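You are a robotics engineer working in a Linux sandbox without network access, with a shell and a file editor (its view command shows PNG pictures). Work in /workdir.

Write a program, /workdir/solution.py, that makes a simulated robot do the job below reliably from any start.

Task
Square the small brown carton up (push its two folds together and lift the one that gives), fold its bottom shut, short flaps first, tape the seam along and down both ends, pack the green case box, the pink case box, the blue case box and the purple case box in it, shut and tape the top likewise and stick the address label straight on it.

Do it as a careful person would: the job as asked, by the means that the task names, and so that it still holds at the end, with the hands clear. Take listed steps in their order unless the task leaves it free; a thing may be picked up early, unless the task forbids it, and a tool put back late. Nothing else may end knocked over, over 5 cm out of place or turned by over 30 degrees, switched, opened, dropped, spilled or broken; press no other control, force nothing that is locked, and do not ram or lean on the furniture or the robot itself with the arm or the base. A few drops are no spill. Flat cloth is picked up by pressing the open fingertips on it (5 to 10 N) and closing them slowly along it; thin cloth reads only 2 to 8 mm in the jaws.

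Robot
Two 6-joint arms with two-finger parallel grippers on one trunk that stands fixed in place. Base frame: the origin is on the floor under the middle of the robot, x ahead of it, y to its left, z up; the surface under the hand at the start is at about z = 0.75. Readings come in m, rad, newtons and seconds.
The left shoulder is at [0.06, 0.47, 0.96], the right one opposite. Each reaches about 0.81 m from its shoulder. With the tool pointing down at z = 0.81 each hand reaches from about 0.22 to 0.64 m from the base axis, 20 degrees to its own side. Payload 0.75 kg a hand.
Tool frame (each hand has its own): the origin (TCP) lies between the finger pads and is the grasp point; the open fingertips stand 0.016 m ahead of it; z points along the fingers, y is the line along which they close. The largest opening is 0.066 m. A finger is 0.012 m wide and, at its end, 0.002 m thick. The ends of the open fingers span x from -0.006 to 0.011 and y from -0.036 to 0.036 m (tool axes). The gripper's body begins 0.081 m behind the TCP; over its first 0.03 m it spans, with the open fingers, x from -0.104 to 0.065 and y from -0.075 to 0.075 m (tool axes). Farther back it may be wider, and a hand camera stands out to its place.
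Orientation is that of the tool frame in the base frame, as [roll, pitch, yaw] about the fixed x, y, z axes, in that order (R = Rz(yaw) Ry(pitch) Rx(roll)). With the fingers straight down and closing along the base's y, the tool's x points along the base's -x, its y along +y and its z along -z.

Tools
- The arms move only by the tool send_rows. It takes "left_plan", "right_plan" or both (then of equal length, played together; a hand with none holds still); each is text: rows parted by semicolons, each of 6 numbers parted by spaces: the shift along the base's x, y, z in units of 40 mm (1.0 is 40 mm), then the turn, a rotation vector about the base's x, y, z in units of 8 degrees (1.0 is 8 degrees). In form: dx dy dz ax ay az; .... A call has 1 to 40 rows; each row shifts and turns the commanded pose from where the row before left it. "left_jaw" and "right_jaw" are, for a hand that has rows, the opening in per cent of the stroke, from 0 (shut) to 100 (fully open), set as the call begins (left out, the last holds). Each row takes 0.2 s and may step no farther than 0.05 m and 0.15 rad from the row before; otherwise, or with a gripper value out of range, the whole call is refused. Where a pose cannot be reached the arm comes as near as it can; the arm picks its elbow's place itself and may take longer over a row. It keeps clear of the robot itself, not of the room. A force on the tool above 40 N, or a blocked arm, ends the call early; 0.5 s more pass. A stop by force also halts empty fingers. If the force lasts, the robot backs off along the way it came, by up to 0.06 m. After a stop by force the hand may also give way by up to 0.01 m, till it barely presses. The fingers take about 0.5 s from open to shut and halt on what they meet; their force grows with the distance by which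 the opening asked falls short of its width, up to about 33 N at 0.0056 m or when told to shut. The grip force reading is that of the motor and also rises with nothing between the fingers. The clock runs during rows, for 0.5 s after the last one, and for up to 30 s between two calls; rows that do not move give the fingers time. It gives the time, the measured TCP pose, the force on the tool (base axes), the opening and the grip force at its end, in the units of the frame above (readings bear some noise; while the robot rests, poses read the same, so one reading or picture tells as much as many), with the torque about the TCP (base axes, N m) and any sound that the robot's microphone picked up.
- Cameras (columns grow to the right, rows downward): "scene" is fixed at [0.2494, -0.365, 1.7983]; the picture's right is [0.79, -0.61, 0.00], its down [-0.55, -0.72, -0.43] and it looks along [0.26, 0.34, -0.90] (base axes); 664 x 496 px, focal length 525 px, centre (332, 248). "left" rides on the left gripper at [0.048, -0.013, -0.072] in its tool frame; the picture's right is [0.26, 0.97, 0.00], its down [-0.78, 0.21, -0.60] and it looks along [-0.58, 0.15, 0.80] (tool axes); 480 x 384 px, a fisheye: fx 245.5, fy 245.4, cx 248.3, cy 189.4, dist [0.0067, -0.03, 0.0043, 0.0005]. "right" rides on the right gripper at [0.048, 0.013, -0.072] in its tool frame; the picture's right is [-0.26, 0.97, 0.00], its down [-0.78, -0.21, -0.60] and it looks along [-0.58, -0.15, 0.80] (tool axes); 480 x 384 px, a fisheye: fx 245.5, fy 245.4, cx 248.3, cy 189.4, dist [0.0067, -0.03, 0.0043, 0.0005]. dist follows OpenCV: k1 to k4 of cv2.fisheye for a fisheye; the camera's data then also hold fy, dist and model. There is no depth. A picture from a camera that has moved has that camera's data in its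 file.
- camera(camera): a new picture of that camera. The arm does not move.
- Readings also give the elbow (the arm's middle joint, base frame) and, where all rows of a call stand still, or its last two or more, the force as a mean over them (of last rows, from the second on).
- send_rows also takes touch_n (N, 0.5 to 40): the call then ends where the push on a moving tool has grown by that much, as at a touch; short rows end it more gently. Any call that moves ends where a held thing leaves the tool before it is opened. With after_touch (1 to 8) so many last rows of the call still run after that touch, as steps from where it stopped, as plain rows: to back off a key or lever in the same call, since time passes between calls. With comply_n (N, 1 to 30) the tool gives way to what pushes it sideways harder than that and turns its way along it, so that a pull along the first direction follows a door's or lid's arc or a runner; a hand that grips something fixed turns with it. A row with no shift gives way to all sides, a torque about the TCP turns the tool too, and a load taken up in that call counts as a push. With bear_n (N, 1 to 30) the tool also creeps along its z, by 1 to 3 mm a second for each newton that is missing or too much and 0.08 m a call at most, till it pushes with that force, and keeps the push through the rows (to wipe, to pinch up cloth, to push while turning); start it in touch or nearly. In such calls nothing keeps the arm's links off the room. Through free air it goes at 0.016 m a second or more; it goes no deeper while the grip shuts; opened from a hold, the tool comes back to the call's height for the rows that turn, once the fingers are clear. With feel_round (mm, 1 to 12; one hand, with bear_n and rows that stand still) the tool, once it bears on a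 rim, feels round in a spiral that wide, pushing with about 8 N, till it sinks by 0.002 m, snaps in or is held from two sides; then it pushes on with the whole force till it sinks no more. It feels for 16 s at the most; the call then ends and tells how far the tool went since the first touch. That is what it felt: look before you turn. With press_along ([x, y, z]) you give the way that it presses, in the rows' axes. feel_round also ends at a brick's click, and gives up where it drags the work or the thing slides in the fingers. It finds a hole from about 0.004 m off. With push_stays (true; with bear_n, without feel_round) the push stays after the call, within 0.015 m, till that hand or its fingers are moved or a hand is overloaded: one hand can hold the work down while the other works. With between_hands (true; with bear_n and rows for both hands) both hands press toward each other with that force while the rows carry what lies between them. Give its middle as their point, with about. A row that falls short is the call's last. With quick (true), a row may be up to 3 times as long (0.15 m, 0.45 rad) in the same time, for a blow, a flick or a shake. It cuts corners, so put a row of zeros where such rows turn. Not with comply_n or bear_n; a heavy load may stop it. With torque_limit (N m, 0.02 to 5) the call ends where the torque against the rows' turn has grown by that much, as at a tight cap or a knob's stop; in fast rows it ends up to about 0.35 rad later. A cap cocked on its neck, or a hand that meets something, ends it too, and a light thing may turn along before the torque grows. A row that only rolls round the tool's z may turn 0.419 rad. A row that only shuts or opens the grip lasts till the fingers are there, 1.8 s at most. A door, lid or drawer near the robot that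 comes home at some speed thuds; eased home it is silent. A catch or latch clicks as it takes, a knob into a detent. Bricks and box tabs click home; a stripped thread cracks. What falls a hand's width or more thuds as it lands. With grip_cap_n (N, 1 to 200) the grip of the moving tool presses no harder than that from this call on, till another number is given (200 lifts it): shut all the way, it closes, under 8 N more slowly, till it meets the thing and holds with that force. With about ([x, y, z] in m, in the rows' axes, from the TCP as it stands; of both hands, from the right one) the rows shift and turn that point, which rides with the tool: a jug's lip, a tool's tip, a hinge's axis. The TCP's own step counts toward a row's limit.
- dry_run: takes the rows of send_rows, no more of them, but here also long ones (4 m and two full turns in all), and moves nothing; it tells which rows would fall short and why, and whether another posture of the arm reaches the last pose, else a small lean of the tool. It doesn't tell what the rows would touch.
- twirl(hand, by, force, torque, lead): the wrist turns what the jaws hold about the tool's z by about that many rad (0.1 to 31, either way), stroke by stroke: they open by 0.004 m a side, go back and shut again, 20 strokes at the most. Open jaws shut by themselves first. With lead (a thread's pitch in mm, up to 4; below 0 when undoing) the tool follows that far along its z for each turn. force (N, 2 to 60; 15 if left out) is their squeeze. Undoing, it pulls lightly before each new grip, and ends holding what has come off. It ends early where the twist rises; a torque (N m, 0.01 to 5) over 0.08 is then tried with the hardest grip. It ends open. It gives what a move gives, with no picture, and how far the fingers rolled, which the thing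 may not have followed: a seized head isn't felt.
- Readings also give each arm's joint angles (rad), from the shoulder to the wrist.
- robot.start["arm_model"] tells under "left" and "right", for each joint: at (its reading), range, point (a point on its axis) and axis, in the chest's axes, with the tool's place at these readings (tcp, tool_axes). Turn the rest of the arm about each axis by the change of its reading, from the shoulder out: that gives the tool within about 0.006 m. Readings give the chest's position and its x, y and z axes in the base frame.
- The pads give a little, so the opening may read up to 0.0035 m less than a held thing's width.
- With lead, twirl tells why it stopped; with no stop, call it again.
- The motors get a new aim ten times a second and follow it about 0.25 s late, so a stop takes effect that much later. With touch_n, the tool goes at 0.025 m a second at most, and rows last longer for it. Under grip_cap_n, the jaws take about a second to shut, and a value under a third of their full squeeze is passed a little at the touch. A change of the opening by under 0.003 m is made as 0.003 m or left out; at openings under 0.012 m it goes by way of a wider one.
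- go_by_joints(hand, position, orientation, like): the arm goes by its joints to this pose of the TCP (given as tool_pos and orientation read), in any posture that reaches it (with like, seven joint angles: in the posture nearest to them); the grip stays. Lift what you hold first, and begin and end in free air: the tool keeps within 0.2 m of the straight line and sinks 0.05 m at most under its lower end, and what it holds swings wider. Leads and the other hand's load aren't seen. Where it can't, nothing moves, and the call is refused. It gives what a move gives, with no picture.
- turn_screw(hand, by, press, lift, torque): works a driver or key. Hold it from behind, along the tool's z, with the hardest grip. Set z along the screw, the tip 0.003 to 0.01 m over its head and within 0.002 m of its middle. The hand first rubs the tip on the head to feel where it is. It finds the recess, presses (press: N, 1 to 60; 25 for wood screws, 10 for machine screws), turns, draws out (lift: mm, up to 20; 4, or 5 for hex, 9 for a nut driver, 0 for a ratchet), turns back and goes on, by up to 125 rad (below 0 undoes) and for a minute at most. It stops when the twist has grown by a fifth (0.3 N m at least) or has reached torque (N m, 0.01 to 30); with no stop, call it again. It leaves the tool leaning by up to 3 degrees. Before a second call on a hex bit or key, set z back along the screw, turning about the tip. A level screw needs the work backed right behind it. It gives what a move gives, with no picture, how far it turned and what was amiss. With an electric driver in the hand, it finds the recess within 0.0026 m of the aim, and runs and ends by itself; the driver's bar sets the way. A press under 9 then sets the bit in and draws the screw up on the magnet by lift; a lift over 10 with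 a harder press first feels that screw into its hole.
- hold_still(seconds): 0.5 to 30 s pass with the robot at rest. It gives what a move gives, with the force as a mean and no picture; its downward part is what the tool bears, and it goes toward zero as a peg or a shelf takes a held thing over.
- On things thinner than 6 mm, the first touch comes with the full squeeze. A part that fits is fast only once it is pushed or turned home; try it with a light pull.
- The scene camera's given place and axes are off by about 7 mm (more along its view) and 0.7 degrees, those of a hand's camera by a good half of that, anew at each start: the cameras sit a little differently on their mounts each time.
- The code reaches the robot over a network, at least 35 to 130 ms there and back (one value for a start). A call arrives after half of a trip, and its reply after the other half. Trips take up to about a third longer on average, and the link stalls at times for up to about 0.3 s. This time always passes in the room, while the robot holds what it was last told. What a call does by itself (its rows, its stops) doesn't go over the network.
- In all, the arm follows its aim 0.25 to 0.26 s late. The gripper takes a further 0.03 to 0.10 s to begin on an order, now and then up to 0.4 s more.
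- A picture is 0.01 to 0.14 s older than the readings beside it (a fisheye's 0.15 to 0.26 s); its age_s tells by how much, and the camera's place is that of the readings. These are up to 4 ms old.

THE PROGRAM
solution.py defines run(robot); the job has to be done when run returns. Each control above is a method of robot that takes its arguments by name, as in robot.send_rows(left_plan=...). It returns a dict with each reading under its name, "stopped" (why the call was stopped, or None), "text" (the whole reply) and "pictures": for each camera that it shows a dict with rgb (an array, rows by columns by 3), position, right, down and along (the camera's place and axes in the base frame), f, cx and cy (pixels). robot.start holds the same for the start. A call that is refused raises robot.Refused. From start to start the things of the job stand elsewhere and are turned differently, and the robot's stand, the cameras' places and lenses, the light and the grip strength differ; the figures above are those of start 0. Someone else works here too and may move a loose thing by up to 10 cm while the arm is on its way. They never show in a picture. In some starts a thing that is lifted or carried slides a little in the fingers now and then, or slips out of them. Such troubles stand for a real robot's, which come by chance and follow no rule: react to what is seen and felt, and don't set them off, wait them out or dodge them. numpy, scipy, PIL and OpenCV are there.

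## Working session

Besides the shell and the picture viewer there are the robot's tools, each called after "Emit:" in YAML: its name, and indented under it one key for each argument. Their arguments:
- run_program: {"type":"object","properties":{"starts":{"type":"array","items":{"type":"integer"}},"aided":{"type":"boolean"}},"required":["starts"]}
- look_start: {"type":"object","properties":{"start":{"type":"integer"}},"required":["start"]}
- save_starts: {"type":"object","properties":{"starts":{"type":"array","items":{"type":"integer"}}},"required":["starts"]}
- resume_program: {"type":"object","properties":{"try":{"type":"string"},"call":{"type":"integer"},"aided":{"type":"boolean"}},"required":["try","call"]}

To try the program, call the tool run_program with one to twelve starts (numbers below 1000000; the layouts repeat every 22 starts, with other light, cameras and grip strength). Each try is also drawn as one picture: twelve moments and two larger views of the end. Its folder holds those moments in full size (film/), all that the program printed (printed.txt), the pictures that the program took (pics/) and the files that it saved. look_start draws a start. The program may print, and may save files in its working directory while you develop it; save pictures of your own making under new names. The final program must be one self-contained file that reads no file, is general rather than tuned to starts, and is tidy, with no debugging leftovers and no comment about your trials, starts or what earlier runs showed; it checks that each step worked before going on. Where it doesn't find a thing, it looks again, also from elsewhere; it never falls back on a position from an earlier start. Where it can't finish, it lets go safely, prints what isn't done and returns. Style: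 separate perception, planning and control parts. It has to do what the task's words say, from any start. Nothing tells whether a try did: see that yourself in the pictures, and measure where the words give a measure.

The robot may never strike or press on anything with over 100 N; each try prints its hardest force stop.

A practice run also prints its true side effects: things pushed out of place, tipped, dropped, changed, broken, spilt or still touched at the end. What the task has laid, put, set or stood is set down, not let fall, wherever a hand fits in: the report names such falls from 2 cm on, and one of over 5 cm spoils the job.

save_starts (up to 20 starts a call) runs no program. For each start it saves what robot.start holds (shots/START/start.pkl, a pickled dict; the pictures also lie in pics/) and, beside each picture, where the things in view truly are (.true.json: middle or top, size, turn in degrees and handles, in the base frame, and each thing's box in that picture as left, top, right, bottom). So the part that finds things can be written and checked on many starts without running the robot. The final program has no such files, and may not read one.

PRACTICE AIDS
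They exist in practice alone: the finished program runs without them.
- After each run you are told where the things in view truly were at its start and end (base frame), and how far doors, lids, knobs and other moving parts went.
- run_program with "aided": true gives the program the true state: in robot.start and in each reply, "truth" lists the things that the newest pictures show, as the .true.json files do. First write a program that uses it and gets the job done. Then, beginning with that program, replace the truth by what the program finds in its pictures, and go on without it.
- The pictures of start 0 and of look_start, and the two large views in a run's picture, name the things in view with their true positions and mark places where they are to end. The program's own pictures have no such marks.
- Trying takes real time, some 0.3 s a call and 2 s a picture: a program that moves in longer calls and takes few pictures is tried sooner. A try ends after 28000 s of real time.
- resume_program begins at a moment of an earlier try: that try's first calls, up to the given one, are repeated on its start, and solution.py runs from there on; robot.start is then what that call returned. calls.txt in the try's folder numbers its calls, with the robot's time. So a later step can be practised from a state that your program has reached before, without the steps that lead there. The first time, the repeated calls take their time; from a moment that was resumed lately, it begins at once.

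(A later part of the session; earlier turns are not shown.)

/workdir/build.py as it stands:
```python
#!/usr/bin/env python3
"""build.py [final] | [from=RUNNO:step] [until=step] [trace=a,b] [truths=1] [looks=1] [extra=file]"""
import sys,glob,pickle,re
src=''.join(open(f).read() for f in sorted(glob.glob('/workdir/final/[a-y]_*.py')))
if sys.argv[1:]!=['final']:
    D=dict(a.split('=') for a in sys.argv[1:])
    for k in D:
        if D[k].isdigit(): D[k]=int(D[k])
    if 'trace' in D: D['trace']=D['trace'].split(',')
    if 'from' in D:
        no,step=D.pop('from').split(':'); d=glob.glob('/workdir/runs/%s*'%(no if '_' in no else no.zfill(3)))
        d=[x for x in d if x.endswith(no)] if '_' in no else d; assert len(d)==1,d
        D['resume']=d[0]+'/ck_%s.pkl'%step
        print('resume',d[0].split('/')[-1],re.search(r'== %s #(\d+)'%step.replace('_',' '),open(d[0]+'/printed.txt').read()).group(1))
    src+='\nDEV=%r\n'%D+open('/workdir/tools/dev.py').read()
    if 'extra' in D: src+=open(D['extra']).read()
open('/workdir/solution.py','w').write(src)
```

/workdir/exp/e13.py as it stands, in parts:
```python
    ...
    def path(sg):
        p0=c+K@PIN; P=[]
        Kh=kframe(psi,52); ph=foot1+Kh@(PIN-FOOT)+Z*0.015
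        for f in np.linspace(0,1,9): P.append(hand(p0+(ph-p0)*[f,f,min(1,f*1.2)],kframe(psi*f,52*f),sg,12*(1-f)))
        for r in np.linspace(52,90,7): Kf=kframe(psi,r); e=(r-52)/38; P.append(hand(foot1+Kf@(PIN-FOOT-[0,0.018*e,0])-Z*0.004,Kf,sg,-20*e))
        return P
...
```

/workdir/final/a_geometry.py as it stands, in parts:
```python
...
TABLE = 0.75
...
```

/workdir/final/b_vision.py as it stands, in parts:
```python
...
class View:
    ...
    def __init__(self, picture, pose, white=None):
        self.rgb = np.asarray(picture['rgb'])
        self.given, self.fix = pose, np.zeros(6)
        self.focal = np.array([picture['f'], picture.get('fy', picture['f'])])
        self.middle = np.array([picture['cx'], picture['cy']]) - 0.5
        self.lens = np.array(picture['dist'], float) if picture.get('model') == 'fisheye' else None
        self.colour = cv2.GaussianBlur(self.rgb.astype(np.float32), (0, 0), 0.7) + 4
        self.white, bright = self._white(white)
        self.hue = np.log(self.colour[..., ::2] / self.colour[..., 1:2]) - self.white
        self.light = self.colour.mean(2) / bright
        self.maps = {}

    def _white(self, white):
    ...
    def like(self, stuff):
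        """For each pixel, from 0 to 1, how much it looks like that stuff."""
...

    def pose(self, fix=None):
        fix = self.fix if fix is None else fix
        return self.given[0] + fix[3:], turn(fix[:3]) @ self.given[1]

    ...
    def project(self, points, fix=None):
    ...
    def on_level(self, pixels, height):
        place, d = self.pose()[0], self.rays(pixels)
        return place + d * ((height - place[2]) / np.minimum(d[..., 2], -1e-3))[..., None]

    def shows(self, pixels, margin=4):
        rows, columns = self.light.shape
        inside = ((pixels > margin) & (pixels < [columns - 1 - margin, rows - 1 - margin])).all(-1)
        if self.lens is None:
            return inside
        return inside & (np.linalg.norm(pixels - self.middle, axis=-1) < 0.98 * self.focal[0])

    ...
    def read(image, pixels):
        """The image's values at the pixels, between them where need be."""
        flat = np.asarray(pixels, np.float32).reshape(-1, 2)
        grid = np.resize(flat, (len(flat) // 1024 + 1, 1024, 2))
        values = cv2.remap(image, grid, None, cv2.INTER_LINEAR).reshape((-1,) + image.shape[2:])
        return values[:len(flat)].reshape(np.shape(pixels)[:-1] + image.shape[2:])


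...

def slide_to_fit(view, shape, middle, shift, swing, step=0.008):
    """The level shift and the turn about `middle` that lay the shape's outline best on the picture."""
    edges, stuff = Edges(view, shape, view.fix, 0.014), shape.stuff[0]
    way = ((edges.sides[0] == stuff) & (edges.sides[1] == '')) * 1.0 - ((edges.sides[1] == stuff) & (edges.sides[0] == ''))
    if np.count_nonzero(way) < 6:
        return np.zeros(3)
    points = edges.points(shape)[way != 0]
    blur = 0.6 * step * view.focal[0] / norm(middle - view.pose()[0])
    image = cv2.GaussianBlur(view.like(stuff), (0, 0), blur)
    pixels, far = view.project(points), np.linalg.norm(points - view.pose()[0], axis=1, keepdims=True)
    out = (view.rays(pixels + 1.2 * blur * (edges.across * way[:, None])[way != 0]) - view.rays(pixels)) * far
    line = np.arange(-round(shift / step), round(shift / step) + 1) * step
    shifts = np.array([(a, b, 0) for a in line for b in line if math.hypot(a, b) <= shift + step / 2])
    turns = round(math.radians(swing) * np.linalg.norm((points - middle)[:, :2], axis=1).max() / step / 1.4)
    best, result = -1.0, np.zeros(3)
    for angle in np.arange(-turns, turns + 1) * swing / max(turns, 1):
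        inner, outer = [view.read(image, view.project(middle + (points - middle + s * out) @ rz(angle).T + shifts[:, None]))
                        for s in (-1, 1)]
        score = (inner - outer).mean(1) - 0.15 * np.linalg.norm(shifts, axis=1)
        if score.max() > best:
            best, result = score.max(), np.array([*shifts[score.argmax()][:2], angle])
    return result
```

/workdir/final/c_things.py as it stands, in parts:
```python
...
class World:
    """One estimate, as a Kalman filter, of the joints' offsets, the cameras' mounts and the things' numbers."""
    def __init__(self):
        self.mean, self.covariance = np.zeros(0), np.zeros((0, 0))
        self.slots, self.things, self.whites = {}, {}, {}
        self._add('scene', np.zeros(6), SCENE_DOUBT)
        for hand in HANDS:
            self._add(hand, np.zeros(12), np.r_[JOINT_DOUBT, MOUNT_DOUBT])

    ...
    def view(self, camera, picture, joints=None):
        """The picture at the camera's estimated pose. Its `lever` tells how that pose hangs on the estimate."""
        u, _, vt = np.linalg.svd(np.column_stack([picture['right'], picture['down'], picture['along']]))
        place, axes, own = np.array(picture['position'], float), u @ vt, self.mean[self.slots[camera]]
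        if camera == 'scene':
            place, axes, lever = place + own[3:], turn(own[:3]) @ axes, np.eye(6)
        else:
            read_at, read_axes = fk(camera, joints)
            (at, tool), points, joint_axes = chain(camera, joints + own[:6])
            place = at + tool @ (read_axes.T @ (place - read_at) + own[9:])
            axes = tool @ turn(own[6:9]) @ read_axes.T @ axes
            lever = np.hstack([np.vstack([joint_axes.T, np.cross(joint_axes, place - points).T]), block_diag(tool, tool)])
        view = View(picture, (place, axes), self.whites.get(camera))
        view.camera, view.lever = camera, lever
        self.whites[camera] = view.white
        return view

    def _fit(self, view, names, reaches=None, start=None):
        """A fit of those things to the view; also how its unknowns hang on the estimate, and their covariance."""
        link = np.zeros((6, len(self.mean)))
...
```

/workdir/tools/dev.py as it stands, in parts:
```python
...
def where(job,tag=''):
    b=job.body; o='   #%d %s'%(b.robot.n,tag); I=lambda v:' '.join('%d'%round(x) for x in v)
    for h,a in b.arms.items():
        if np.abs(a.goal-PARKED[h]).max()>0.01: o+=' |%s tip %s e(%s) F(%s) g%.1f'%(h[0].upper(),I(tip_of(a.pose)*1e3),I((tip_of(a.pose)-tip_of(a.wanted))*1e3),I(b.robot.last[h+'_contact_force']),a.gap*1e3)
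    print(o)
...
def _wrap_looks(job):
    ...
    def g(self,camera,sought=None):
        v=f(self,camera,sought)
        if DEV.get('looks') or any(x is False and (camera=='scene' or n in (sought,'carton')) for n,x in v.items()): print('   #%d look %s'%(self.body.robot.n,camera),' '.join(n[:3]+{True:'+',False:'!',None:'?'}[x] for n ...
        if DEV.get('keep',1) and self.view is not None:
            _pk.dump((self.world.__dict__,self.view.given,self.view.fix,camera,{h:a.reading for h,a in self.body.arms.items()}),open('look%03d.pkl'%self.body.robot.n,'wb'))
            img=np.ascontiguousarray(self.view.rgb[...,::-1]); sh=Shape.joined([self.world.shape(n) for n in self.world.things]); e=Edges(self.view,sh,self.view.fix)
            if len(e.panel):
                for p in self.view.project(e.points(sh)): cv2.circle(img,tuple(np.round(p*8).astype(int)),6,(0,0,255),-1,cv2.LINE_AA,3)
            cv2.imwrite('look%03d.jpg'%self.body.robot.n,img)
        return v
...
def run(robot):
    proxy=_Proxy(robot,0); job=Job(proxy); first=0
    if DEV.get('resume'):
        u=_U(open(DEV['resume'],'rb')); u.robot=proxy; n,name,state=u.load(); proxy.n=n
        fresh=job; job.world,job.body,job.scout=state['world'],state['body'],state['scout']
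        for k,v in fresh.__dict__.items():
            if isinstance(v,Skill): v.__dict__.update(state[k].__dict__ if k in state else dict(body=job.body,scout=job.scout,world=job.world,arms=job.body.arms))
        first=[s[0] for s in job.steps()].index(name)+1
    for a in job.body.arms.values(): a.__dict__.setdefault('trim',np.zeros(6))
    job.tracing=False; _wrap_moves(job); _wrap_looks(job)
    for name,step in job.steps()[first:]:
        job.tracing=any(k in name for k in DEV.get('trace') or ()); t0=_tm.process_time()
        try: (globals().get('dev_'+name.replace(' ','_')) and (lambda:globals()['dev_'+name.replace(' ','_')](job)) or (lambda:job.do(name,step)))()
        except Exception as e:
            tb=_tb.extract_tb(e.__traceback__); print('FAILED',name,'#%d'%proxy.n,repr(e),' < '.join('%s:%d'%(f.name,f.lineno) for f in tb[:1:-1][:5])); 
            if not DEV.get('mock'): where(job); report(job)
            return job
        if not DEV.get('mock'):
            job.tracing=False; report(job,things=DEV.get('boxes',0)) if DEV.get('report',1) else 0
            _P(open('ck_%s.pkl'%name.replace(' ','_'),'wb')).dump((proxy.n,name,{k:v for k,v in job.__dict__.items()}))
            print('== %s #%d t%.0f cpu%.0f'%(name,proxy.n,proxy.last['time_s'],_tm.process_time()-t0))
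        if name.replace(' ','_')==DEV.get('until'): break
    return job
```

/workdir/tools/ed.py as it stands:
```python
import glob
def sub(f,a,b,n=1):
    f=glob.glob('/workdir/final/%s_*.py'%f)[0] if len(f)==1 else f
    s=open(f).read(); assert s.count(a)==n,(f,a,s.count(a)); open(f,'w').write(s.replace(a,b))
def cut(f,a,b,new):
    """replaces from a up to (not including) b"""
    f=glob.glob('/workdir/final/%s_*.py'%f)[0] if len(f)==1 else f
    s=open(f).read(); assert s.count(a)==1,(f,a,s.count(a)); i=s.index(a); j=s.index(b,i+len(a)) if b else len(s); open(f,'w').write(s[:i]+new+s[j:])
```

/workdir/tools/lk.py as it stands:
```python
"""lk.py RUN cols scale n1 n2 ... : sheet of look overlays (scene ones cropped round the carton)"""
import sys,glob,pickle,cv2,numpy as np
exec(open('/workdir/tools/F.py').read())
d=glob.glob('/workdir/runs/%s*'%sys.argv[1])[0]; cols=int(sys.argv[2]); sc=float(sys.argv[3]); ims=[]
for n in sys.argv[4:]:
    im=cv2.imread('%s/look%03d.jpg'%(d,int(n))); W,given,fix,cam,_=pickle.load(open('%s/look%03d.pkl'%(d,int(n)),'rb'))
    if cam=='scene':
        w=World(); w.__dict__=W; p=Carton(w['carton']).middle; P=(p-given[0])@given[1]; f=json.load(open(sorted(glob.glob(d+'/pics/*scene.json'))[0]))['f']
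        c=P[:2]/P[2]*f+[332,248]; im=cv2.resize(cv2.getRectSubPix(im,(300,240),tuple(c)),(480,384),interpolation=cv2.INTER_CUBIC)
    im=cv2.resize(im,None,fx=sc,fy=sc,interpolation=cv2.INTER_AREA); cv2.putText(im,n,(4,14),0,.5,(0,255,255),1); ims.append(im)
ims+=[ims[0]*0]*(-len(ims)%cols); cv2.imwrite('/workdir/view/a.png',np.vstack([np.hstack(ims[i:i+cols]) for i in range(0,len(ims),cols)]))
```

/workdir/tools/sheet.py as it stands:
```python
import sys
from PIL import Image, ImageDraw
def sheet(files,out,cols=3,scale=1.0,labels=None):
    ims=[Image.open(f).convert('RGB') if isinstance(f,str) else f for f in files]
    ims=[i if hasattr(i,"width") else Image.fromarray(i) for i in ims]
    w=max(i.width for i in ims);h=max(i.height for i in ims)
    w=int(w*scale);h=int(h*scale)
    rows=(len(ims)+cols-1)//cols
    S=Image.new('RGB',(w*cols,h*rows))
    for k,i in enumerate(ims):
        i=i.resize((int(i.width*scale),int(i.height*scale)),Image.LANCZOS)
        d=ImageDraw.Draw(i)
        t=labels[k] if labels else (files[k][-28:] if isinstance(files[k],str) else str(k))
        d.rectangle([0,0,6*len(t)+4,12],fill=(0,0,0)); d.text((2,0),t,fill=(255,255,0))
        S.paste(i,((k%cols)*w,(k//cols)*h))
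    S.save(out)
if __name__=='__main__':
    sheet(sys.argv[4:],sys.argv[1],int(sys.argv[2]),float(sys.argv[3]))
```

Emit:
resume_program:
  try: "076_start1"
  call: 414
  aided: true

```text
start 1: the program ran to its end; ended at 843 s after 82 calls; force stops 0; side effects: none; picture: runs/077_start1/film.png
truly, at the start (base frame, m): green case box middle [0.346, 0.102, 0.769], turned -41.0 degrees; small brown carton inside top [0.435, -0.085, 0.838], turned -90.0 degrees; pink case box middle [0.376, 0.24, 0.769], turned 170.0 degrees; blue case box middle [0.487, 0.139, 0.769], turned 90.0 degrees; purple case box middle [0.692, -0.273, 0.769], turned -83.0 degrees; address label middle [0.625, 0.16, 0.825], turned -90.0 degrees; small brown carton back bottom flap middle [0.386, -0.255, 0.762], turned to 0.0 degrees (shut 90.0, open 0.0); small brown carton front bottom flap middle [0.386, -0.085, 0.752], turned to 0.0 degrees (shut 90.0, open 0.0); small brown carton back wall middle [0.48, -0.255, 0.762], turned to 178.0 degrees (shut 90.0, open 0.0); small brown carton left bottom flap middle [0.39, -0.05, 0.759], turned to 0.0 degrees (shut 90.0, open 0.0); small brown carton left wall middle [0.48, -0.05, 0.759], turned to 2.0 degrees (shut 90.0, open 0.0); small brown carton back top flap middle [0.574, -0.255, 0.762], turned to 0.0 degrees (shut 90.0, open 0.0); small brown carton front top flap middle [0.574, -0.085, 0.752], turned to 0.0 degrees (shut 90.0, open 0.0); small brown carton left top flap middle [0.57, -0.05, 0.759], turned to 0.0 degrees (shut 90.0, open 0.0); red tape gun middle [0.499, -0.503, 0.779], turned 5.0 degrees; label feeder middle [0.651, 0.16, 0.787], turned -90.0 degrees
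truly, at the end (base frame, m): small brown carton middle [0.474, 0.042, 0.802], turned -88.0 degrees; green case box middle [0.414, 0.566, 0.769], turned 14.0 degrees; small brown carton inside top [0.388, 0.038, 0.758], turned -88.0 degrees; pink case box middle [0.412, 0.434, 0.769], turned 174.0 degrees; blue case box middle [0.534, 0.434, 0.769], turned 176.0 degrees; purple case box middle [0.536, 0.562, 0.769], turned -170.0 degrees; address label middle [0.625, 0.16, 0.825], turned -90.0 degrees; small brown carton left top flap middle [0.382, 0.157, 0.892], turned to -0.0 degrees (shut 90.0, open 0.0)
truly, parts that move: small brown carton back bottom flap turns from 90 (shut) to 0 (open) degrees: 0 at the start, 0 to 90.3 on the way, 90.2 at the end; small brown carton front bottom flap turns from 90 (shut) to 0 (open) degrees: 0 at the start, 0 to 90.3 on the way, 90.2 at the end; small brown carton back wall turns from 90 (shut) to 0 (open) degrees: 178 at the start, 92.2 to 178 on the way, 92.2 at the end; small brown carton left bottom flap turns from 90 (shut) to 0 (open) degrees: 0 at the start, 0 to 90 on the way, 89.9 at the end; small brown carton left wall turns from 90 (shut) to 0 (open) degrees: 2 at the start, 2 to 87.8 on the way, 87.8 at the end; small brown carton back top flap turns from 90 (shut) to 0 (open) degrees: 0 at the start, 0 to 1.2 on the way, 1.2 at the end; small brown carton front top flap turns from 90 (shut) to 0 (open) degrees: 0 at the start, -1.1 to 0.7 on the way, -1 at the end; small brown carton left top flap turns from 90 (shut) to 0 (open) degrees: 0 at the start, 0 to 0 on the way, -0 at the end
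rry:1751s |L tip 379 -3 886 e(1 1 1) F(-6 7 2) g40.0 |R tip 486 -305 885 e(0 1 0) F(2 -1 4) g40.0
   #428 _carry:1753 |L tip 383 -31 891 e(0 -3 5) F(-6 11 1) g40.0 |R tip 479 -274 885 e(-3 7 0) F(10 -2 -4) g40.0
         [ 429 -150  887] yaw 58.1 t [ 0.  0. -1.] th [87.7] bot 90 90 90 90 top -0 ? 0 ?
   #430 _carry:1754 |L tip 474 135 889 e(-5 -7 3) F(-12 8 0) g40.0 |R tip 322 -80 882 e(0 0 -3) F(-3 -11 3) g40.3
         [395  29 887] yaw 2.2 t [-0. -0. -1.] th [87.7] bot 90 90 90 90 top -0 ? 0 ?
   #432 _carry:1755 |L tip 495 159 888 e(-2 -1 3) F(-14 5 0) g40.0 |R tip 304 -97 884 e(-1 1 -1) F(3 7 -4) g40.0
         [394  29 887] yaw 1.7 t [ 0. -0. -1.] th [87.7] bot 90 90 90 90 top -0 ? 0 ?
   #441 look left car!
   #444 look right gre! pur! car! blu! fee!
   #449 _carry:1751s |L tip 388 167 863 e(0 -1 -1) F(4 1 2) g65.9 |R tip 387 -115 863 e(1 0 0) F(6 2 -6) g65.9
   #450 _carry:1753 |L tip 386 151 863 e(-2 0 -1) F(-7 15 6) g65.9 |R tip 389 -98 866 e(2 -1 2) F(-5 -14 5) g65.9
         [397  29 887] yaw 2.2 t [-0. -0. -1.] th [87.7] bot 90 90 90 90 top -0 ? 0 ?
   #452 _carry:1754 |L tip 397 153 863 e(-3 -1 0) F(-8 12 7) g65.9 |R tip 403 -96 867 e(3 -2 3) F(-8 -13 7) g65.9
         [409  32 887] yaw 2.8 t [ 0.  0. -1.] th [87.7] bot 90 90 90 90 top -0 ? 0 ?
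   #454 _carry:1755 |L tip 398 170 862 e(-2 -1 -1) F(7 -4 -7) g65.9 |R tip 402 -113 866 e(2 -1 2) F(6 4 -7) g65.9
         [408  32 887] yaw 3.0 t [ 0.  0. -1.] th [87.7] bot 90 90 90 90 top -0 ? 0 ?
    est [410  30 886] yaw 2.3 roll 0 sh -2.0 up [90 90 90 90]
    tru [408  32 886] yaw 3.0 t [-0. -0. -1.] th [87.7] bot 90 90 90 90 top -0 ? 0 ?
== b return #465 t782 cpu6
   #480 _carry:1751s |L tip 405 173 864 e(0 0 1) F(8 -1 -6) g65.9 |R tip 416 -113 863 e(0 1 0) F(-7 -4 4) g65.9
   #481 _carry:1753 |L tip 403 154 865 e(-2 1 2) F(-9 18 7) g65.9 |R tip 418 -95 865 e(3 -1 1) F(-5 -19 5) g65.9
         [412  32 887] yaw 3.4 t [-0. -0. -1.] th [87.7] bot 90 90 90 90 top -0 ? 0 ?
   #485 _carry:1754 |L tip 400 155 836 e(0 2 1) F(-6 14 4) g65.9 |R tip 400 -93 837 e(0 0 2) F(-8 -17 6) g65.9
         [391  35 818] yaw 2.1 t [0.03 0.   1.  ] th [87.8] bot 90 90 90 90 top -0 ? 0 ?
   #487 _carry:1755 |L tip 398 172 829 e(-2 -1 4) F(6 -3 -8) g65.9 |R tip 401 -110 828 e(1 3 3) F(7 4 -8) g65.9
         [388  35 803] yaw 2.6 t [ 0. -0.  1.] th [87.8] bot 90 90 90 90 top -0 -1 0 ?
    est [392  32 804] yaw 2.0 roll 0 sh 2.2 up [ 1 -4  1 -1]
    tru front [0.474, 0.042, 0.802] yaw 2.0 tilt 90 
== flip #496 t842 cpu3
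```

```bash
cd /workdir && ls runs/077_start1/look*.jpg | tr '\n' ' ' | sed 's/runs\/077_start1\///g'; python3 tools/lk.py 077 3 0.9 438 441 444 459 462 465
```

```text
look415.jpg look418.jpg look421.jpg look438.jpg look441.jpg look444.jpg look458.jpg look461.jpg look464.jpg look466.jpg look469.jpg look472.jpg look495.jpg [ WARN:0@0.538] global loadsave.cpp:275 findDecoder imread_('/workdir/runs/077_start1/look459.jpg'): can't open/read file: check file path/integrity
Traceback (most recent call last):
  File "/workdir/tools/lk.py", line 6, in <module>
    im=cv2.imread('%s/look%03d.jpg'%(d,int(n))); W,given,fix,cam,_=pickle.load(open('%s/look%03d.pkl'%(d,int(n)),'rb'))
                                                                               ~~~~^^^^^^^^^^^^^^^^^^^^^^^^^^^^^^^^^^^
FileNotFoundError: [Errno 2] No such file or directory: '/workdir/runs/077_start1/look459.pkl'
```

View /workdir/view/a.png

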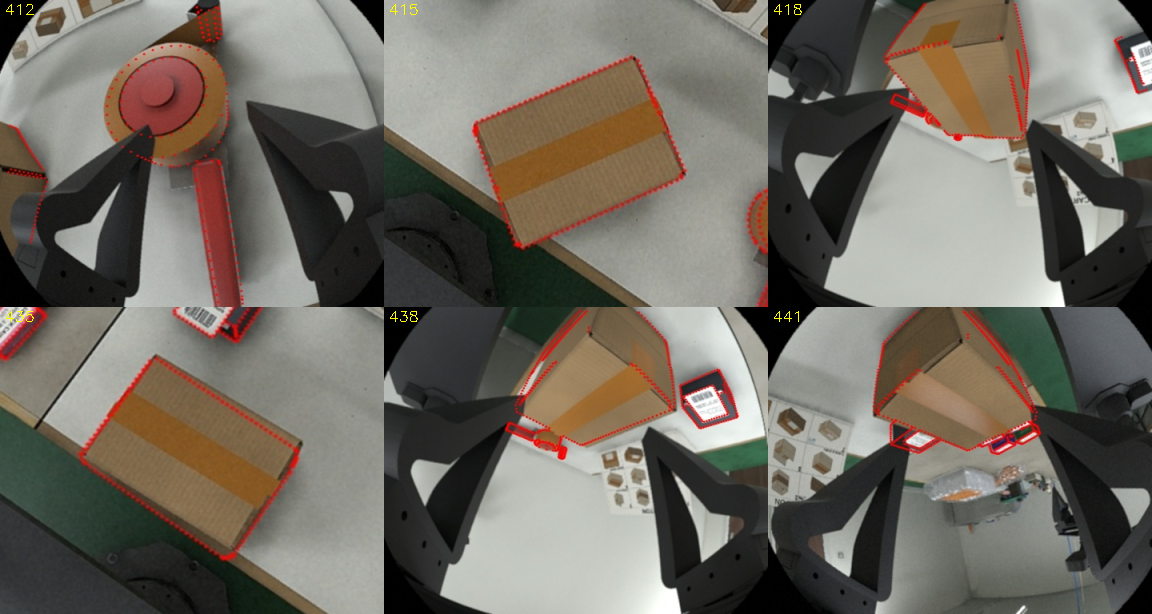

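```bash
cd /workdir && cat tools/lk.py | cut -c1-200; python3 - <<'E'
import re
s=open('/workdir/tools/lk.py').read()
s=s.replace("    im=cv2.imread(","    n=min((int(f[-7:-4]) if f[-8]=='k' else int(f[-8:-4]) for f in glob.glob(d+'/look*.jpg')),key=lambda k:abs(k-int(n)))\n    im=cv2.imread(",1)
open('/workdir/tools/lk.py','w').write(s)
E
python3 tools/lk.py 077 3 0.9 438 441 444 458 461 464 && echo ok
```

```text
"""lk.py RUN cols scale n1 n2 ... : sheet of look overlays (scene ones cropped round the carton)"""
import sys,glob,pickle,cv2,numpy as np
exec(open('/workdir/tools/F.py').read())
d=glob.glob('/workdir/runs/%s*'%sys.argv[1])[0]; cols=int(sys.argv[2]); sc=float(sys.argv[3]); ims=[]
for n in sys.argv[4:]:
    im=cv2.imread('%s/look%03d.jpg'%(d,int(n))); W,given,fix,cam,_=pickle.load(open('%s/look%03d.pkl'%(d,int(n)),'rb'))
    if cam=='scene':
        w=World(); w.__dict__=W; p=Carton(w['carton']).middle; P=(p-given[0])@given[1]; f=json.load(open(sorted(glob.glob(d+'/pics/*scene.json'))[0]))['f']
        c=P[:2]/P[2]*f+[332,248]; im=cv2.resize(cv2.getRectSubPix(im,(300,240),tuple(c)),(480,384),interpolation=cv2.INTER_CUBIC)
    im=cv2.resize(im,None,fx=sc,fy=sc,interpolation=cv2.INTER_AREA); cv2.putText(im,n,(4,14),0,.5,(0,255,255),1); ims.append(im)
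ims+=[ims[0]*0]*(-len(ims)%cols); cv2.imwrite('/workdir/view/a.png',np.vstack([np.hstack(ims[i:i+cols]) for i in range(0,len(ims),cols)]))Traceback (most recent call last):
  File "/workdir/tools/lk.py", line 11, in <module>
    im=cv2.resize(im,None,fx=sc,fy=sc,interpolation=cv2.INTER_AREA); cv2.putText(im,n,(4,14),0,.5,(0,255,255),1); ims.append(im)
                                                                     ~~~~~~~~~~~^^^^^^^^^^^^^^^^^^^^^^^^^^^^^^^^
cv2.error: OpenCV(4.12.0) :-1: error: (-5:Bad argument) in function 'putText'
> Overload resolution failed:
>  - Can't convert object to 'str' for 'text'
>  - Can't convert object to 'str' for 'text'
```

```bash
cd /workdir && sed -i 's/cv2.putText(im,n,/cv2.putText(im,str(n),/' tools/lk.py && python3 tools/lk.py 077 3 0.9 438 441 444 458 461 464 && echo ok
```

```text
ok
```

View /workdir/view/a.png

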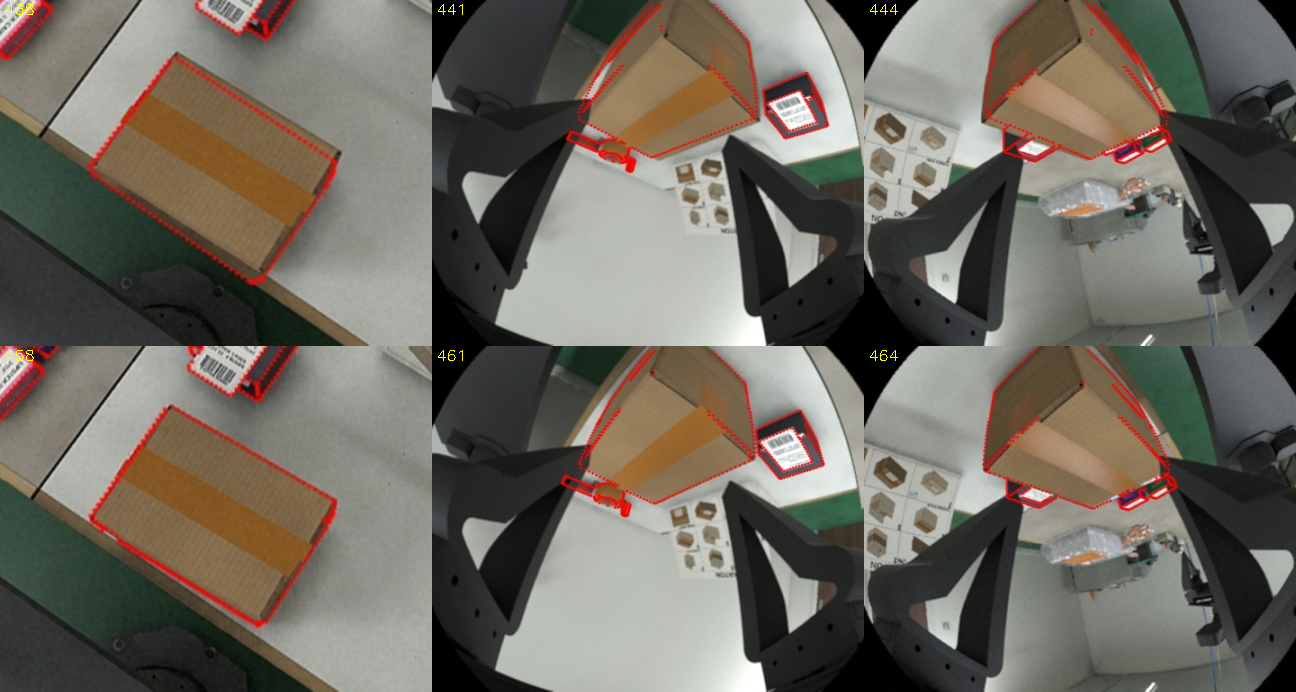

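```bash
cd /workdir && cat tools/F.py | cut -c1-200 | head -20; cat > /tmp/t.py <<'E'
exec(open('/workdir/tools/F.py').read())
import pickle
ims=[]
for s in range(0,40):
    st=pickle.load(open('/workdir/shots/%d/start.pkl'%s,'rb')); v=World().view('scene',st['pictures']['scene'])
    xs=np.arange(0.12,0.40,0.002); ys=np.arange(-0.8,0.15,0.01)
    best=None
    for sl in np.arange(-0.12,0.121,0.01):
        g=np.stack(np.broadcast_arrays(xs[:,None]+sl*(ys[None]+0.1),ys[None],TABLE),-1); px=v.project(g)
        ok=v.shows(px)*(1-v.read(v.like('dark'),px)); c=(v.read(v.like('card'),px)*ok).sum(1)/np.maximum(ok.sum(1),10)
        w=(v.read(v.like('white'),px)*ok).sum(1)/np.maximum(ok.sum(1),10)
        d=c[:-4]-c[4:]
        if best is None or d.max()>best[0]: best=(d.max(),sl,xs[d.argmax()+2],c,w)
    c=best[3]; band=xs[c>0.6]
    print(s,'%.2f sl %.2f x %.3f'%best[:3],np.round(band[[0,-1]],3) if len(band) else None,end=' | ' if s%2==0 else '\n')
    if s<12: ims.append(cv2.resize(v.rgb[...,::-1],None,fx=.45,fy=.45,interpolation=cv2.INTER_AREA))
cv2.imwrite('/workdir/view/a.png',np.vstack([np.hstack(ims[i:i+4]) for i in (0,4,8)]))
E
python3 /tmp/t.py
```

```text
import sys,json,pickle,glob,os,time
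sys.path.insert(0,'/workdir/tools')
for f in sorted(glob.glob('/workdir/final/[a-y]_*.py')): exec(compile(open(f).read(),f,'exec'))
from PIL import Image
from sheet import sheet
np.set_printoptions(precision=4,suppress=True,linewidth=170)
def loadpic(path):
    d=json.load(open(path[:-4]+'.json')); d['rgb']=np.asarray(Image.open(path).convert('RGB')); return d
def truth(s):
    T={}
    for k in (s%22,s%22+22,s):
      for c in ['scene','left','right']:
        f=f'/workdir/shots/{k}/pics/000_{c}.true.json'
        if os.path.exists(f):
          for t in json.load(open(f))['things']: T[t['name']]=t
    return T
def true_numbers(T):
    o={}; t=T['small brown carton inside']; c=np.array(t['top'])+rz(t['yaw']+90)@[0.045,-0.085,0]; o['carton']=np.array([c[0],c[1],0,t['yaw']+90,-90,-88]+[0]*8)
    for c in COLOURS:
        t=T.get(c+' case box')
0 1.00 sl 0.02 x 0.322 [0.304 0.398] | 1 0.91 sl 0.01 x 0.324 [0.308 0.322]
2 0.93 sl 0.01 x 0.258 [0.24  0.256] | 3 0.16 sl 0.12 x 0.314 [0.278 0.398]
4 0.99 sl -0.00 x 0.264 [0.244 0.262] | 5 0.99 sl -0.01 x 0.248 [0.232 0.394]
6 0.96 sl 0.01 x 0.308 [0.29  0.398] | 7 0.80 sl -0.00 x 0.322 [0.306 0.322]
8 0.83 sl -0.01 x 0.258 [0.242 0.258] | 9 1.00 sl 0.01 x 0.266 [0.25  0.264]
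10 1.00 sl -0.00 x 0.308 [0.264 0.308] | 11 0.74 sl -0.00 x 0.306 [0.29  0.398]
12 1.00 sl -0.01 x 0.270 [0.252 0.268] | 13 0.59 sl -0.00 x 0.316 [0.3   0.316]
14 0.64 sl 0.01 x 0.302 [0.284 0.302] | 15 0.85 sl -0.00 x 0.240 [0.222 0.238]
16 0.99 sl -0.01 x 0.286 [0.264 0.284] | 17 0.35 sl 0.01 x 0.296 [0.28  0.296]
18 1.00 sl -0.01 x 0.250 [0.232 0.248] | 19 0.96 sl -0.01 x 0.254 [0.238 0.252]
20 0.99 sl 0.01 x 0.210 [0.186 0.208] | 21 1.00 sl -0.00 x 0.264 [0.248 0.264]
22 0.91 sl -0.01 x 0.308 [0.28  0.306] | 23 0.82 sl -0.00 x 0.300 [0.282 0.298]
24 0.97 sl -0.01 x 0.268 [0.246 0.268] | 25 0.48 sl -0.01 x 0.312 [0.296 0.312]
26 0.99 sl -0.00 x 0.254 [0.232 0.252] | 27 0.99 sl -0.01 x 0.258 [0.238 0.256]
28 0.79 sl 0.01 x 0.302 [0.286 0.3  ] | 29 0.80 sl -0.00 x 0.312 [0.294 0.31 ]
30 0.80 sl -0.00 x 0.268 [0.25  0.264] | 31 0.89 sl -0.00 x 0.224 [0.208 0.224]
32 0.87 sl -0.00 x 0.296 [0.266 0.294] | 33 0.83 sl -0.00 x 0.304 [0.284 0.302]
34 0.81 sl -0.01 x 0.262 [0.244 0.26 ] | 35 0.72 sl 0.01 x 0.306 [0.288 0.304]
36 0.65 sl -0.01 x 0.310 [0.292 0.308] | 37 1.00 sl -0.00 x 0.254 [0.236 0.252]
38 0.96 sl -0.00 x 0.314 [0.294 0.312] | 39 0.18 sl -0.01 x 0.294 [0.274 0.398]
```

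View /workdir/view/a.png

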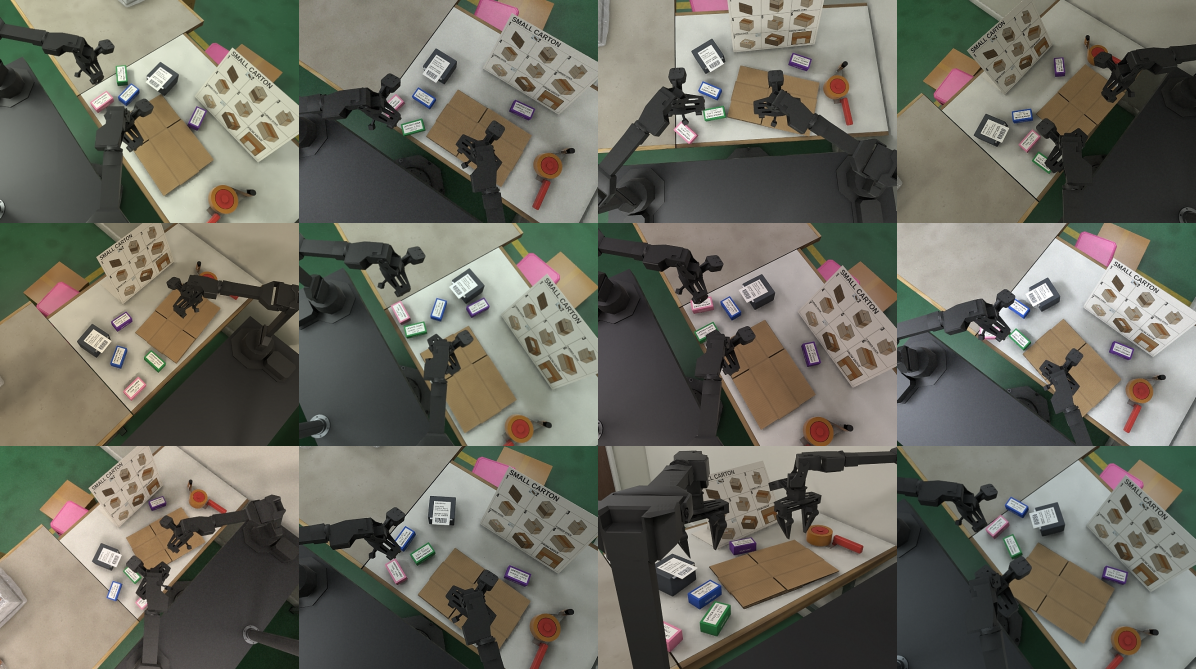

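```bash
cd /workdir && python3 - <<'E'
import sys; sys.path.insert(0,'tools')
from ed import *
sub('b',"        self.maps = {}\n","        self.maps = {}\n",1)
sub('b','''    def pose(self, fix=None):''','''    def discount(self, mask):
        """Takes those pixels as telling nothing about card."""
        self.maps.update(card=self.like('card') * (1 - mask) + mask / 2, dark=np.maximum(self.like('dark'), mask))

    def pose(self, fix=None):''')
sub('b','''def slide_to_fit(''','''def table_rim(view):
    """The pixels of the wooden rim along the table's front, which has the card's hue."""
    xs, ys, tried = np.arange(0.15, 0.40, 0.002), np.arange(-0.7, 0.5, 0.01), []
    for slope in np.arange(-0.04, 0.041, 0.005):
        pixels = view.project(np.stack(np.broadcast_arrays(xs[:, None] + slope * ys, ys, TABLE), -1))
        usable = view.shows(pixels) * (1 - view.read(view.like('dark'), pixels))
        share = (view.read(view.like('card'), pixels) * usable).sum(1) / np.maximum(usable.sum(1), 25)
        rise = share[4:] - share[:-4]
        outer = rise[:-25].argmax()
        inner = outer + 5 + rise[outer + 5:outer + 25].argmin()
        tried.append((rise[outer] - rise[inner], slope, xs[outer + 2], xs[inner + 2]))
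    _, slope, outer, inner = max(tried)
    x, y, _ = view.on_level(np.indices(view.light.shape)[::-1].transpose(1, 2, 0), TABLE).transpose(2, 0, 1)
    return cv2.dilate(((x - slope * y > outer) & (x - slope * y < inner)).astype(np.float32), np.ones((3, 3)))


def slide_to_fit(''')
sub('c',"        self.whites[camera] = view.white\n","""        self.whites[camera] = view.white
        if camera == 'scene':
            self.rim = table_rim(view) if self.rim is None else self.rim
            view.discount(self.rim)
""")
sub('c',"        self.slots, self.things, self.whites = {}, {}, {}\n","        self.slots, self.things, self.whites, self.rim = {}, {}, {}, None\n")
s=open('tools/dev.py').read()
s=s.replace("    for a in job.body.arms.values(): a.__dict__","    job.world.__dict__.setdefault('rim',None); job.scout.lying.add('carton')\n    for a in job.body.arms.values(): a.__dict__")
s=s.replace("_pk.dump((self.world.__dict__,","_pk.dump(({**self.world.__dict__,'rim':None},")
open('tools/dev.py','w').write(s)
E
cat > /tmp/t.py <<'E'
exec(open('/workdir/tools/F.py').read())
ims=[]
for s in (3,39,10,32,17,25,0,2):
    st=pickle.load(open('/workdir/shots/%d/start.pkl'%s,'rb')); w=World(); t=time.time(); v=w.view('scene',st['pictures']['scene'])
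    im=v.rgb[...,::-1].copy(); im[...,0]=np.where(w.rim>0,255,im[...,0])
    ims.append(cv2.resize(im,None,fx=.42,fy=.42,interpolation=cv2.INTER_AREA))
print(time.time()-t)
cv2.imwrite('/workdir/view/a.png',np.vstack([np.hstack(ims[i:i+4]) for i in (0,4)]))
E
python3 /tmp/t.py; ./build.py from=077:flip until=purple trace=green boxes=1
```

```text
0.10841512680053711
resume 077_start1 496
```

View /workdir/view/a.png

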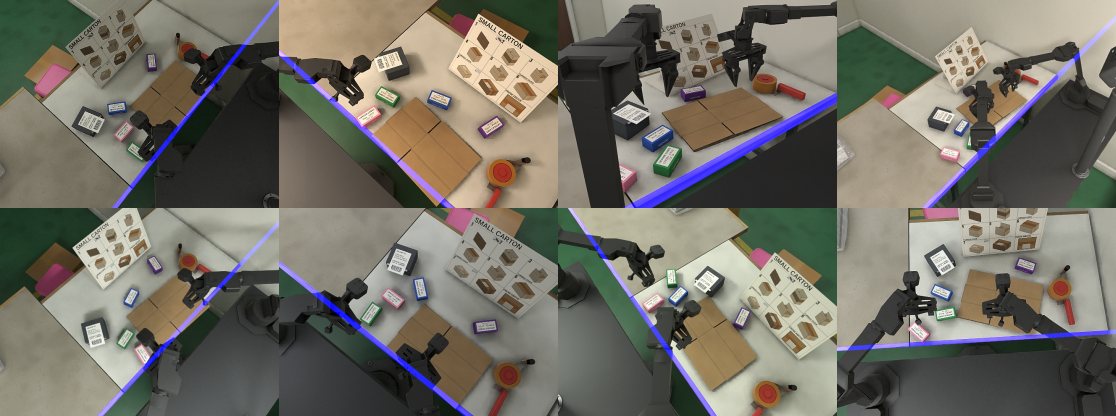

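Emit:
resume_program:
  try: "077_start1"
  call: 496
  aided: true

```text
start 1: the program ran to its end; ended at 989 s after 89 calls; force stops 1, the hardest at 47 N; side effects: order purple is still touched; order carton back top is still touched; picture: runs/078_start1/film.png
truly, at the start (base frame, m): green case box middle [0.346, 0.102, 0.769], turned -41.0 degrees; small brown carton inside top [0.435, -0.085, 0.838], turned -90.0 degrees; pink case box middle [0.376, 0.24, 0.769], turned 170.0 degrees; blue case box middle [0.487, 0.139, 0.769], turned 90.0 degrees; purple case box middle [0.692, -0.273, 0.769], turned -83.0 degrees; address label middle [0.625, 0.16, 0.825], turned -90.0 degrees; small brown carton back bottom flap middle [0.386, -0.255, 0.762], turned to 0.0 degrees (shut 90.0, open 0.0); small brown carton front bottom flap middle [0.386, -0.085, 0.752], turned to 0.0 degrees (shut 90.0, open 0.0); small brown carton back wall middle [0.48, -0.255, 0.762], turned to 178.0 degrees (shut 90.0, open 0.0); small brown carton left bottom flap middle [0.39, -0.05, 0.759], turned to 0.0 degrees (shut 90.0, open 0.0); small brown carton left wall middle [0.48, -0.05, 0.759], turned to 2.0 degrees (shut 90.0, open 0.0); small brown carton back top flap middle [0.574, -0.255, 0.762], turned to 0.0 degrees (shut 90.0, open 0.0); small brown carton front top flap middle [0.574, -0.085, 0.752], turned to 0.0 degrees (shut 90.0, open 0.0); small brown carton left top flap middle [0.57, -0.05, 0.759], turned to 0.0 degrees (shut 90.0, open 0.0); red tape gun middle [0.499, -0.503, 0.779], turned 5.0 degrees; label feeder middle [0.651, 0.16, 0.787], turned -90.0 degrees
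truly, at the end (base frame, m): small brown carton middle [0.465, 0.051, 0.802], turned -85.0 degrees; green case box middle [0.43, -0.015, 0.776], turned 96.0 degrees; pink case box middle [0.346, -0.023, 0.776], turned -86.0 degrees; blue case box middle [0.412, 0.101, 0.776], turned 94.0 degrees; purple case box middle [0.343, 0.083, 0.835], turned 94.0 degrees; address label middle [0.625, 0.16, 0.825], turned -90.0 degrees; small brown carton back top flap middle [0.293, 0.029, 0.896], turned to 1.2 degrees (shut 90.0, open 0.0); small brown carton left top flap middle [0.368, 0.161, 0.892], turned to -0.1 degrees (shut 90.0, open 0.0); small brown carton back wall middle [0.292, 0.029, 0.802], turned to 92.2 degrees (shut 90.0, open 0.0); small brown carton left wall middle [0.368, 0.161, 0.802], turned to 87.8 degrees (shut 90.0, open 0.0); small brown carton left bottom flap middle [0.373, 0.118, 0.756], turned to 89.9 degrees (shut 90.0, open 0.0); small brown carton back bottom flap middle [0.335, 0.033, 0.752], turned to 90.1 degrees (shut 90.0, open 0.0); small brown carton front bottom flap middle [0.422, 0.047, 0.752], turned to 90.1 degrees (shut 90.0, open 0.0); small brown carton front top flap middle [0.466, 0.051, 0.896], turned to -1.0 degrees (shut 90.0, open 0.0); small brown carton right bottom flap middle [0.384, -0.039, 0.756], turned to 89.9 degrees (shut 90.0, open 0.0); small brown carton right top flap middle [0.389, -0.082, 0.892], turned to 0.0 degrees (shut 90.0, open 0.0)
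truly, parts that move: small brown carton back bottom flap turns from 90 (shut) to 0 (open) degrees: 0 at the start, 0 to 90.3 on the way, 90.1 at the end; small brown carton front bottom flap turns from 90 (shut) to 0 (open) degrees: 0 at the start, 0 to 90.2 on the way, 90.1 at the end; small brown carton back wall turns from 90 (shut) to 0 (open) degrees: 178 at the start, 92.2 to 178 on the way, 92.2 at the end; small brown carton left bottom flap turns from 90 (shut) to 0 (open) degrees: 0 at the start, 0 to 90 on the way, 89.9 at the end; small brown carton left wall turns from 90 (shut) to 0 (open) degrees: 2 at the start, 2 to 87.8 on the way, 87.8 at the end; small brown carton back top flap turns from 90 (shut) to 0 (open) degrees: 0 at the start, -0.4 to 1.4 on the way, 1.2 at the end; small brown carton front top flap turns from 90 (shut) to 0 (open) degrees: 0 at the start, -1 to 0.7 on the way, -1 at the end; small brown carton left top flap turns from 90 (shut) to 0 (open) degrees: 0 at the start, -0.1 to 0 on the way, -0.1 at the end
1449s |L tip 434 564 825 e(0 -2 1) F(-9 -3 2) g65.9
   #501 pick:1456 |L tip 424 564 798 e(1 0 1) F(3 0 4) g65.9
   #501 pick:1457s |L tip 424 564 798 e(1 0 1) F(3 0 4) g65.9
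   #502 pick:1458 |L tip 422 564 772 e(0 0 1) F(3 1 2) g65.9
   #502 pick:1459s |L tip 422 564 772 e(0 0 1) F(3 1 2) g65.9
   #503 pick:1460 |L tip 421 565 770 e(-1 1 -1) F(4 2 6) g52.6
   #504 pick:1469 |L tip 420 564 831 e(-1 1 0) F(-3 -1 -6) g52.6
   #506 check_load:1393 |L tip 431 -25 1001 e(0 -1 6) F(2 -3 4) g52.6
   #509 look left car! fee!
   #510 pack:1579 |L tip 433 -25 898 e(0 -1 4) F(1 -3 3) g52.6
   #511 pack:1580s |L tip 433 -24 893 e(1 0 -1) F(0 -1 3) g52.6
   #512 pack:1581 |L tip 435 -24 793 e(2 1 1) F(2 -4 2) g52.6
   #512 pack:1582s |L tip 435 -24 793 e(2 1 1) F(2 -4 2) g52.6
   #513 pack:1583 |L tip 435 -24 784 e(2 1 1) F(1 -3 3) g52.6
   #514 pack:1584 |L tip 434 -24 782 e(1 1 -1) F(-2 2 2) g63.7
   #515 pack:1588 |L tip 423 -10 813 e(3 -1 1) F(7 -9 -5) g63.7
   #516 pack:1589 |L tip 433 -22 994 e(1 2 0) F(-3 3 -6) g63.7
    est [392  32 804] yaw 2.1 roll 0 sh 2.3 up [ 1 -4  1 -1]
    tru [388  35 802] yaw 2.5 t [-0.  0.  1.] th [87.8] bot ? 90 90 90 top -0 -1 0 1
   box err gr -2 -2 -2 | pi 7 -3 -0 | bl 7 -4 -1 | pu 8 -3 -1
== green #517 t878 cpu3
   #532 look left car!
    est [391  33 804] yaw 2.0 roll 0 sh 2.4 up [ 1 -4  1 -2]
    tru [386  39 802] yaw 2.9 t [0. 0. 1.] th [87.8] bot ? ? 90 90 top -0 -1 0 -0
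   box err gr -0 -7 -3 | pi 5 -3 1 | bl 7 -4 -1 | pu 8 -3 -0
== pink #543 t919 cpu2
   #548 look scene gre!
   #557 look left fee! car!
    est [390  37 804] yaw 2.3 roll 0 sh 2.4 up [ 1 -4  0 -2]
    tru [378  40 802] yaw 5.0 t [ 0. -0.  1.] th [87.8] bot 90 90 ? 90 top -0 -1 0 -0
   box err gr 6 -9 -5 | pi 10 -1 -3 | bl 13 -6 -2 | pu 8 -3 -1
== blue #565 t957 cpu3
   #566 look scene pin!
   #570 look scene gre! pin!
   #578 look scene pin!
   #579 look left gre! pin! blu! car!
  #584 STOP stopped in row 13 (left hand): the force on the tool passed its limit at 47 N (the reading
FAILED purple #584 Halt('stopped in row 13 (left hand): the force on the tool passed its limit at 47 N (the readings are from after the stop); the commanded pose is now the measured one') _send:1139 < move:1161 < g:2219 < pack:1581 < do:2148
   #584  |L tip 349 79 835 e(0 0 0) F(1 0 -1) g52.6
    est [382  37 804] yaw 4.5 roll 0 sh 2.5 up [ 1 -4  0 -2]
    tru [379  40 802] yaw 5.0 t [0. 0. 1.] th [87.8] bot 90 90 90 90 top -0 -1 0 1
   box err gr 6 -9 -5 | pi 10 -1 -3 | bl 8 -6 -3
```

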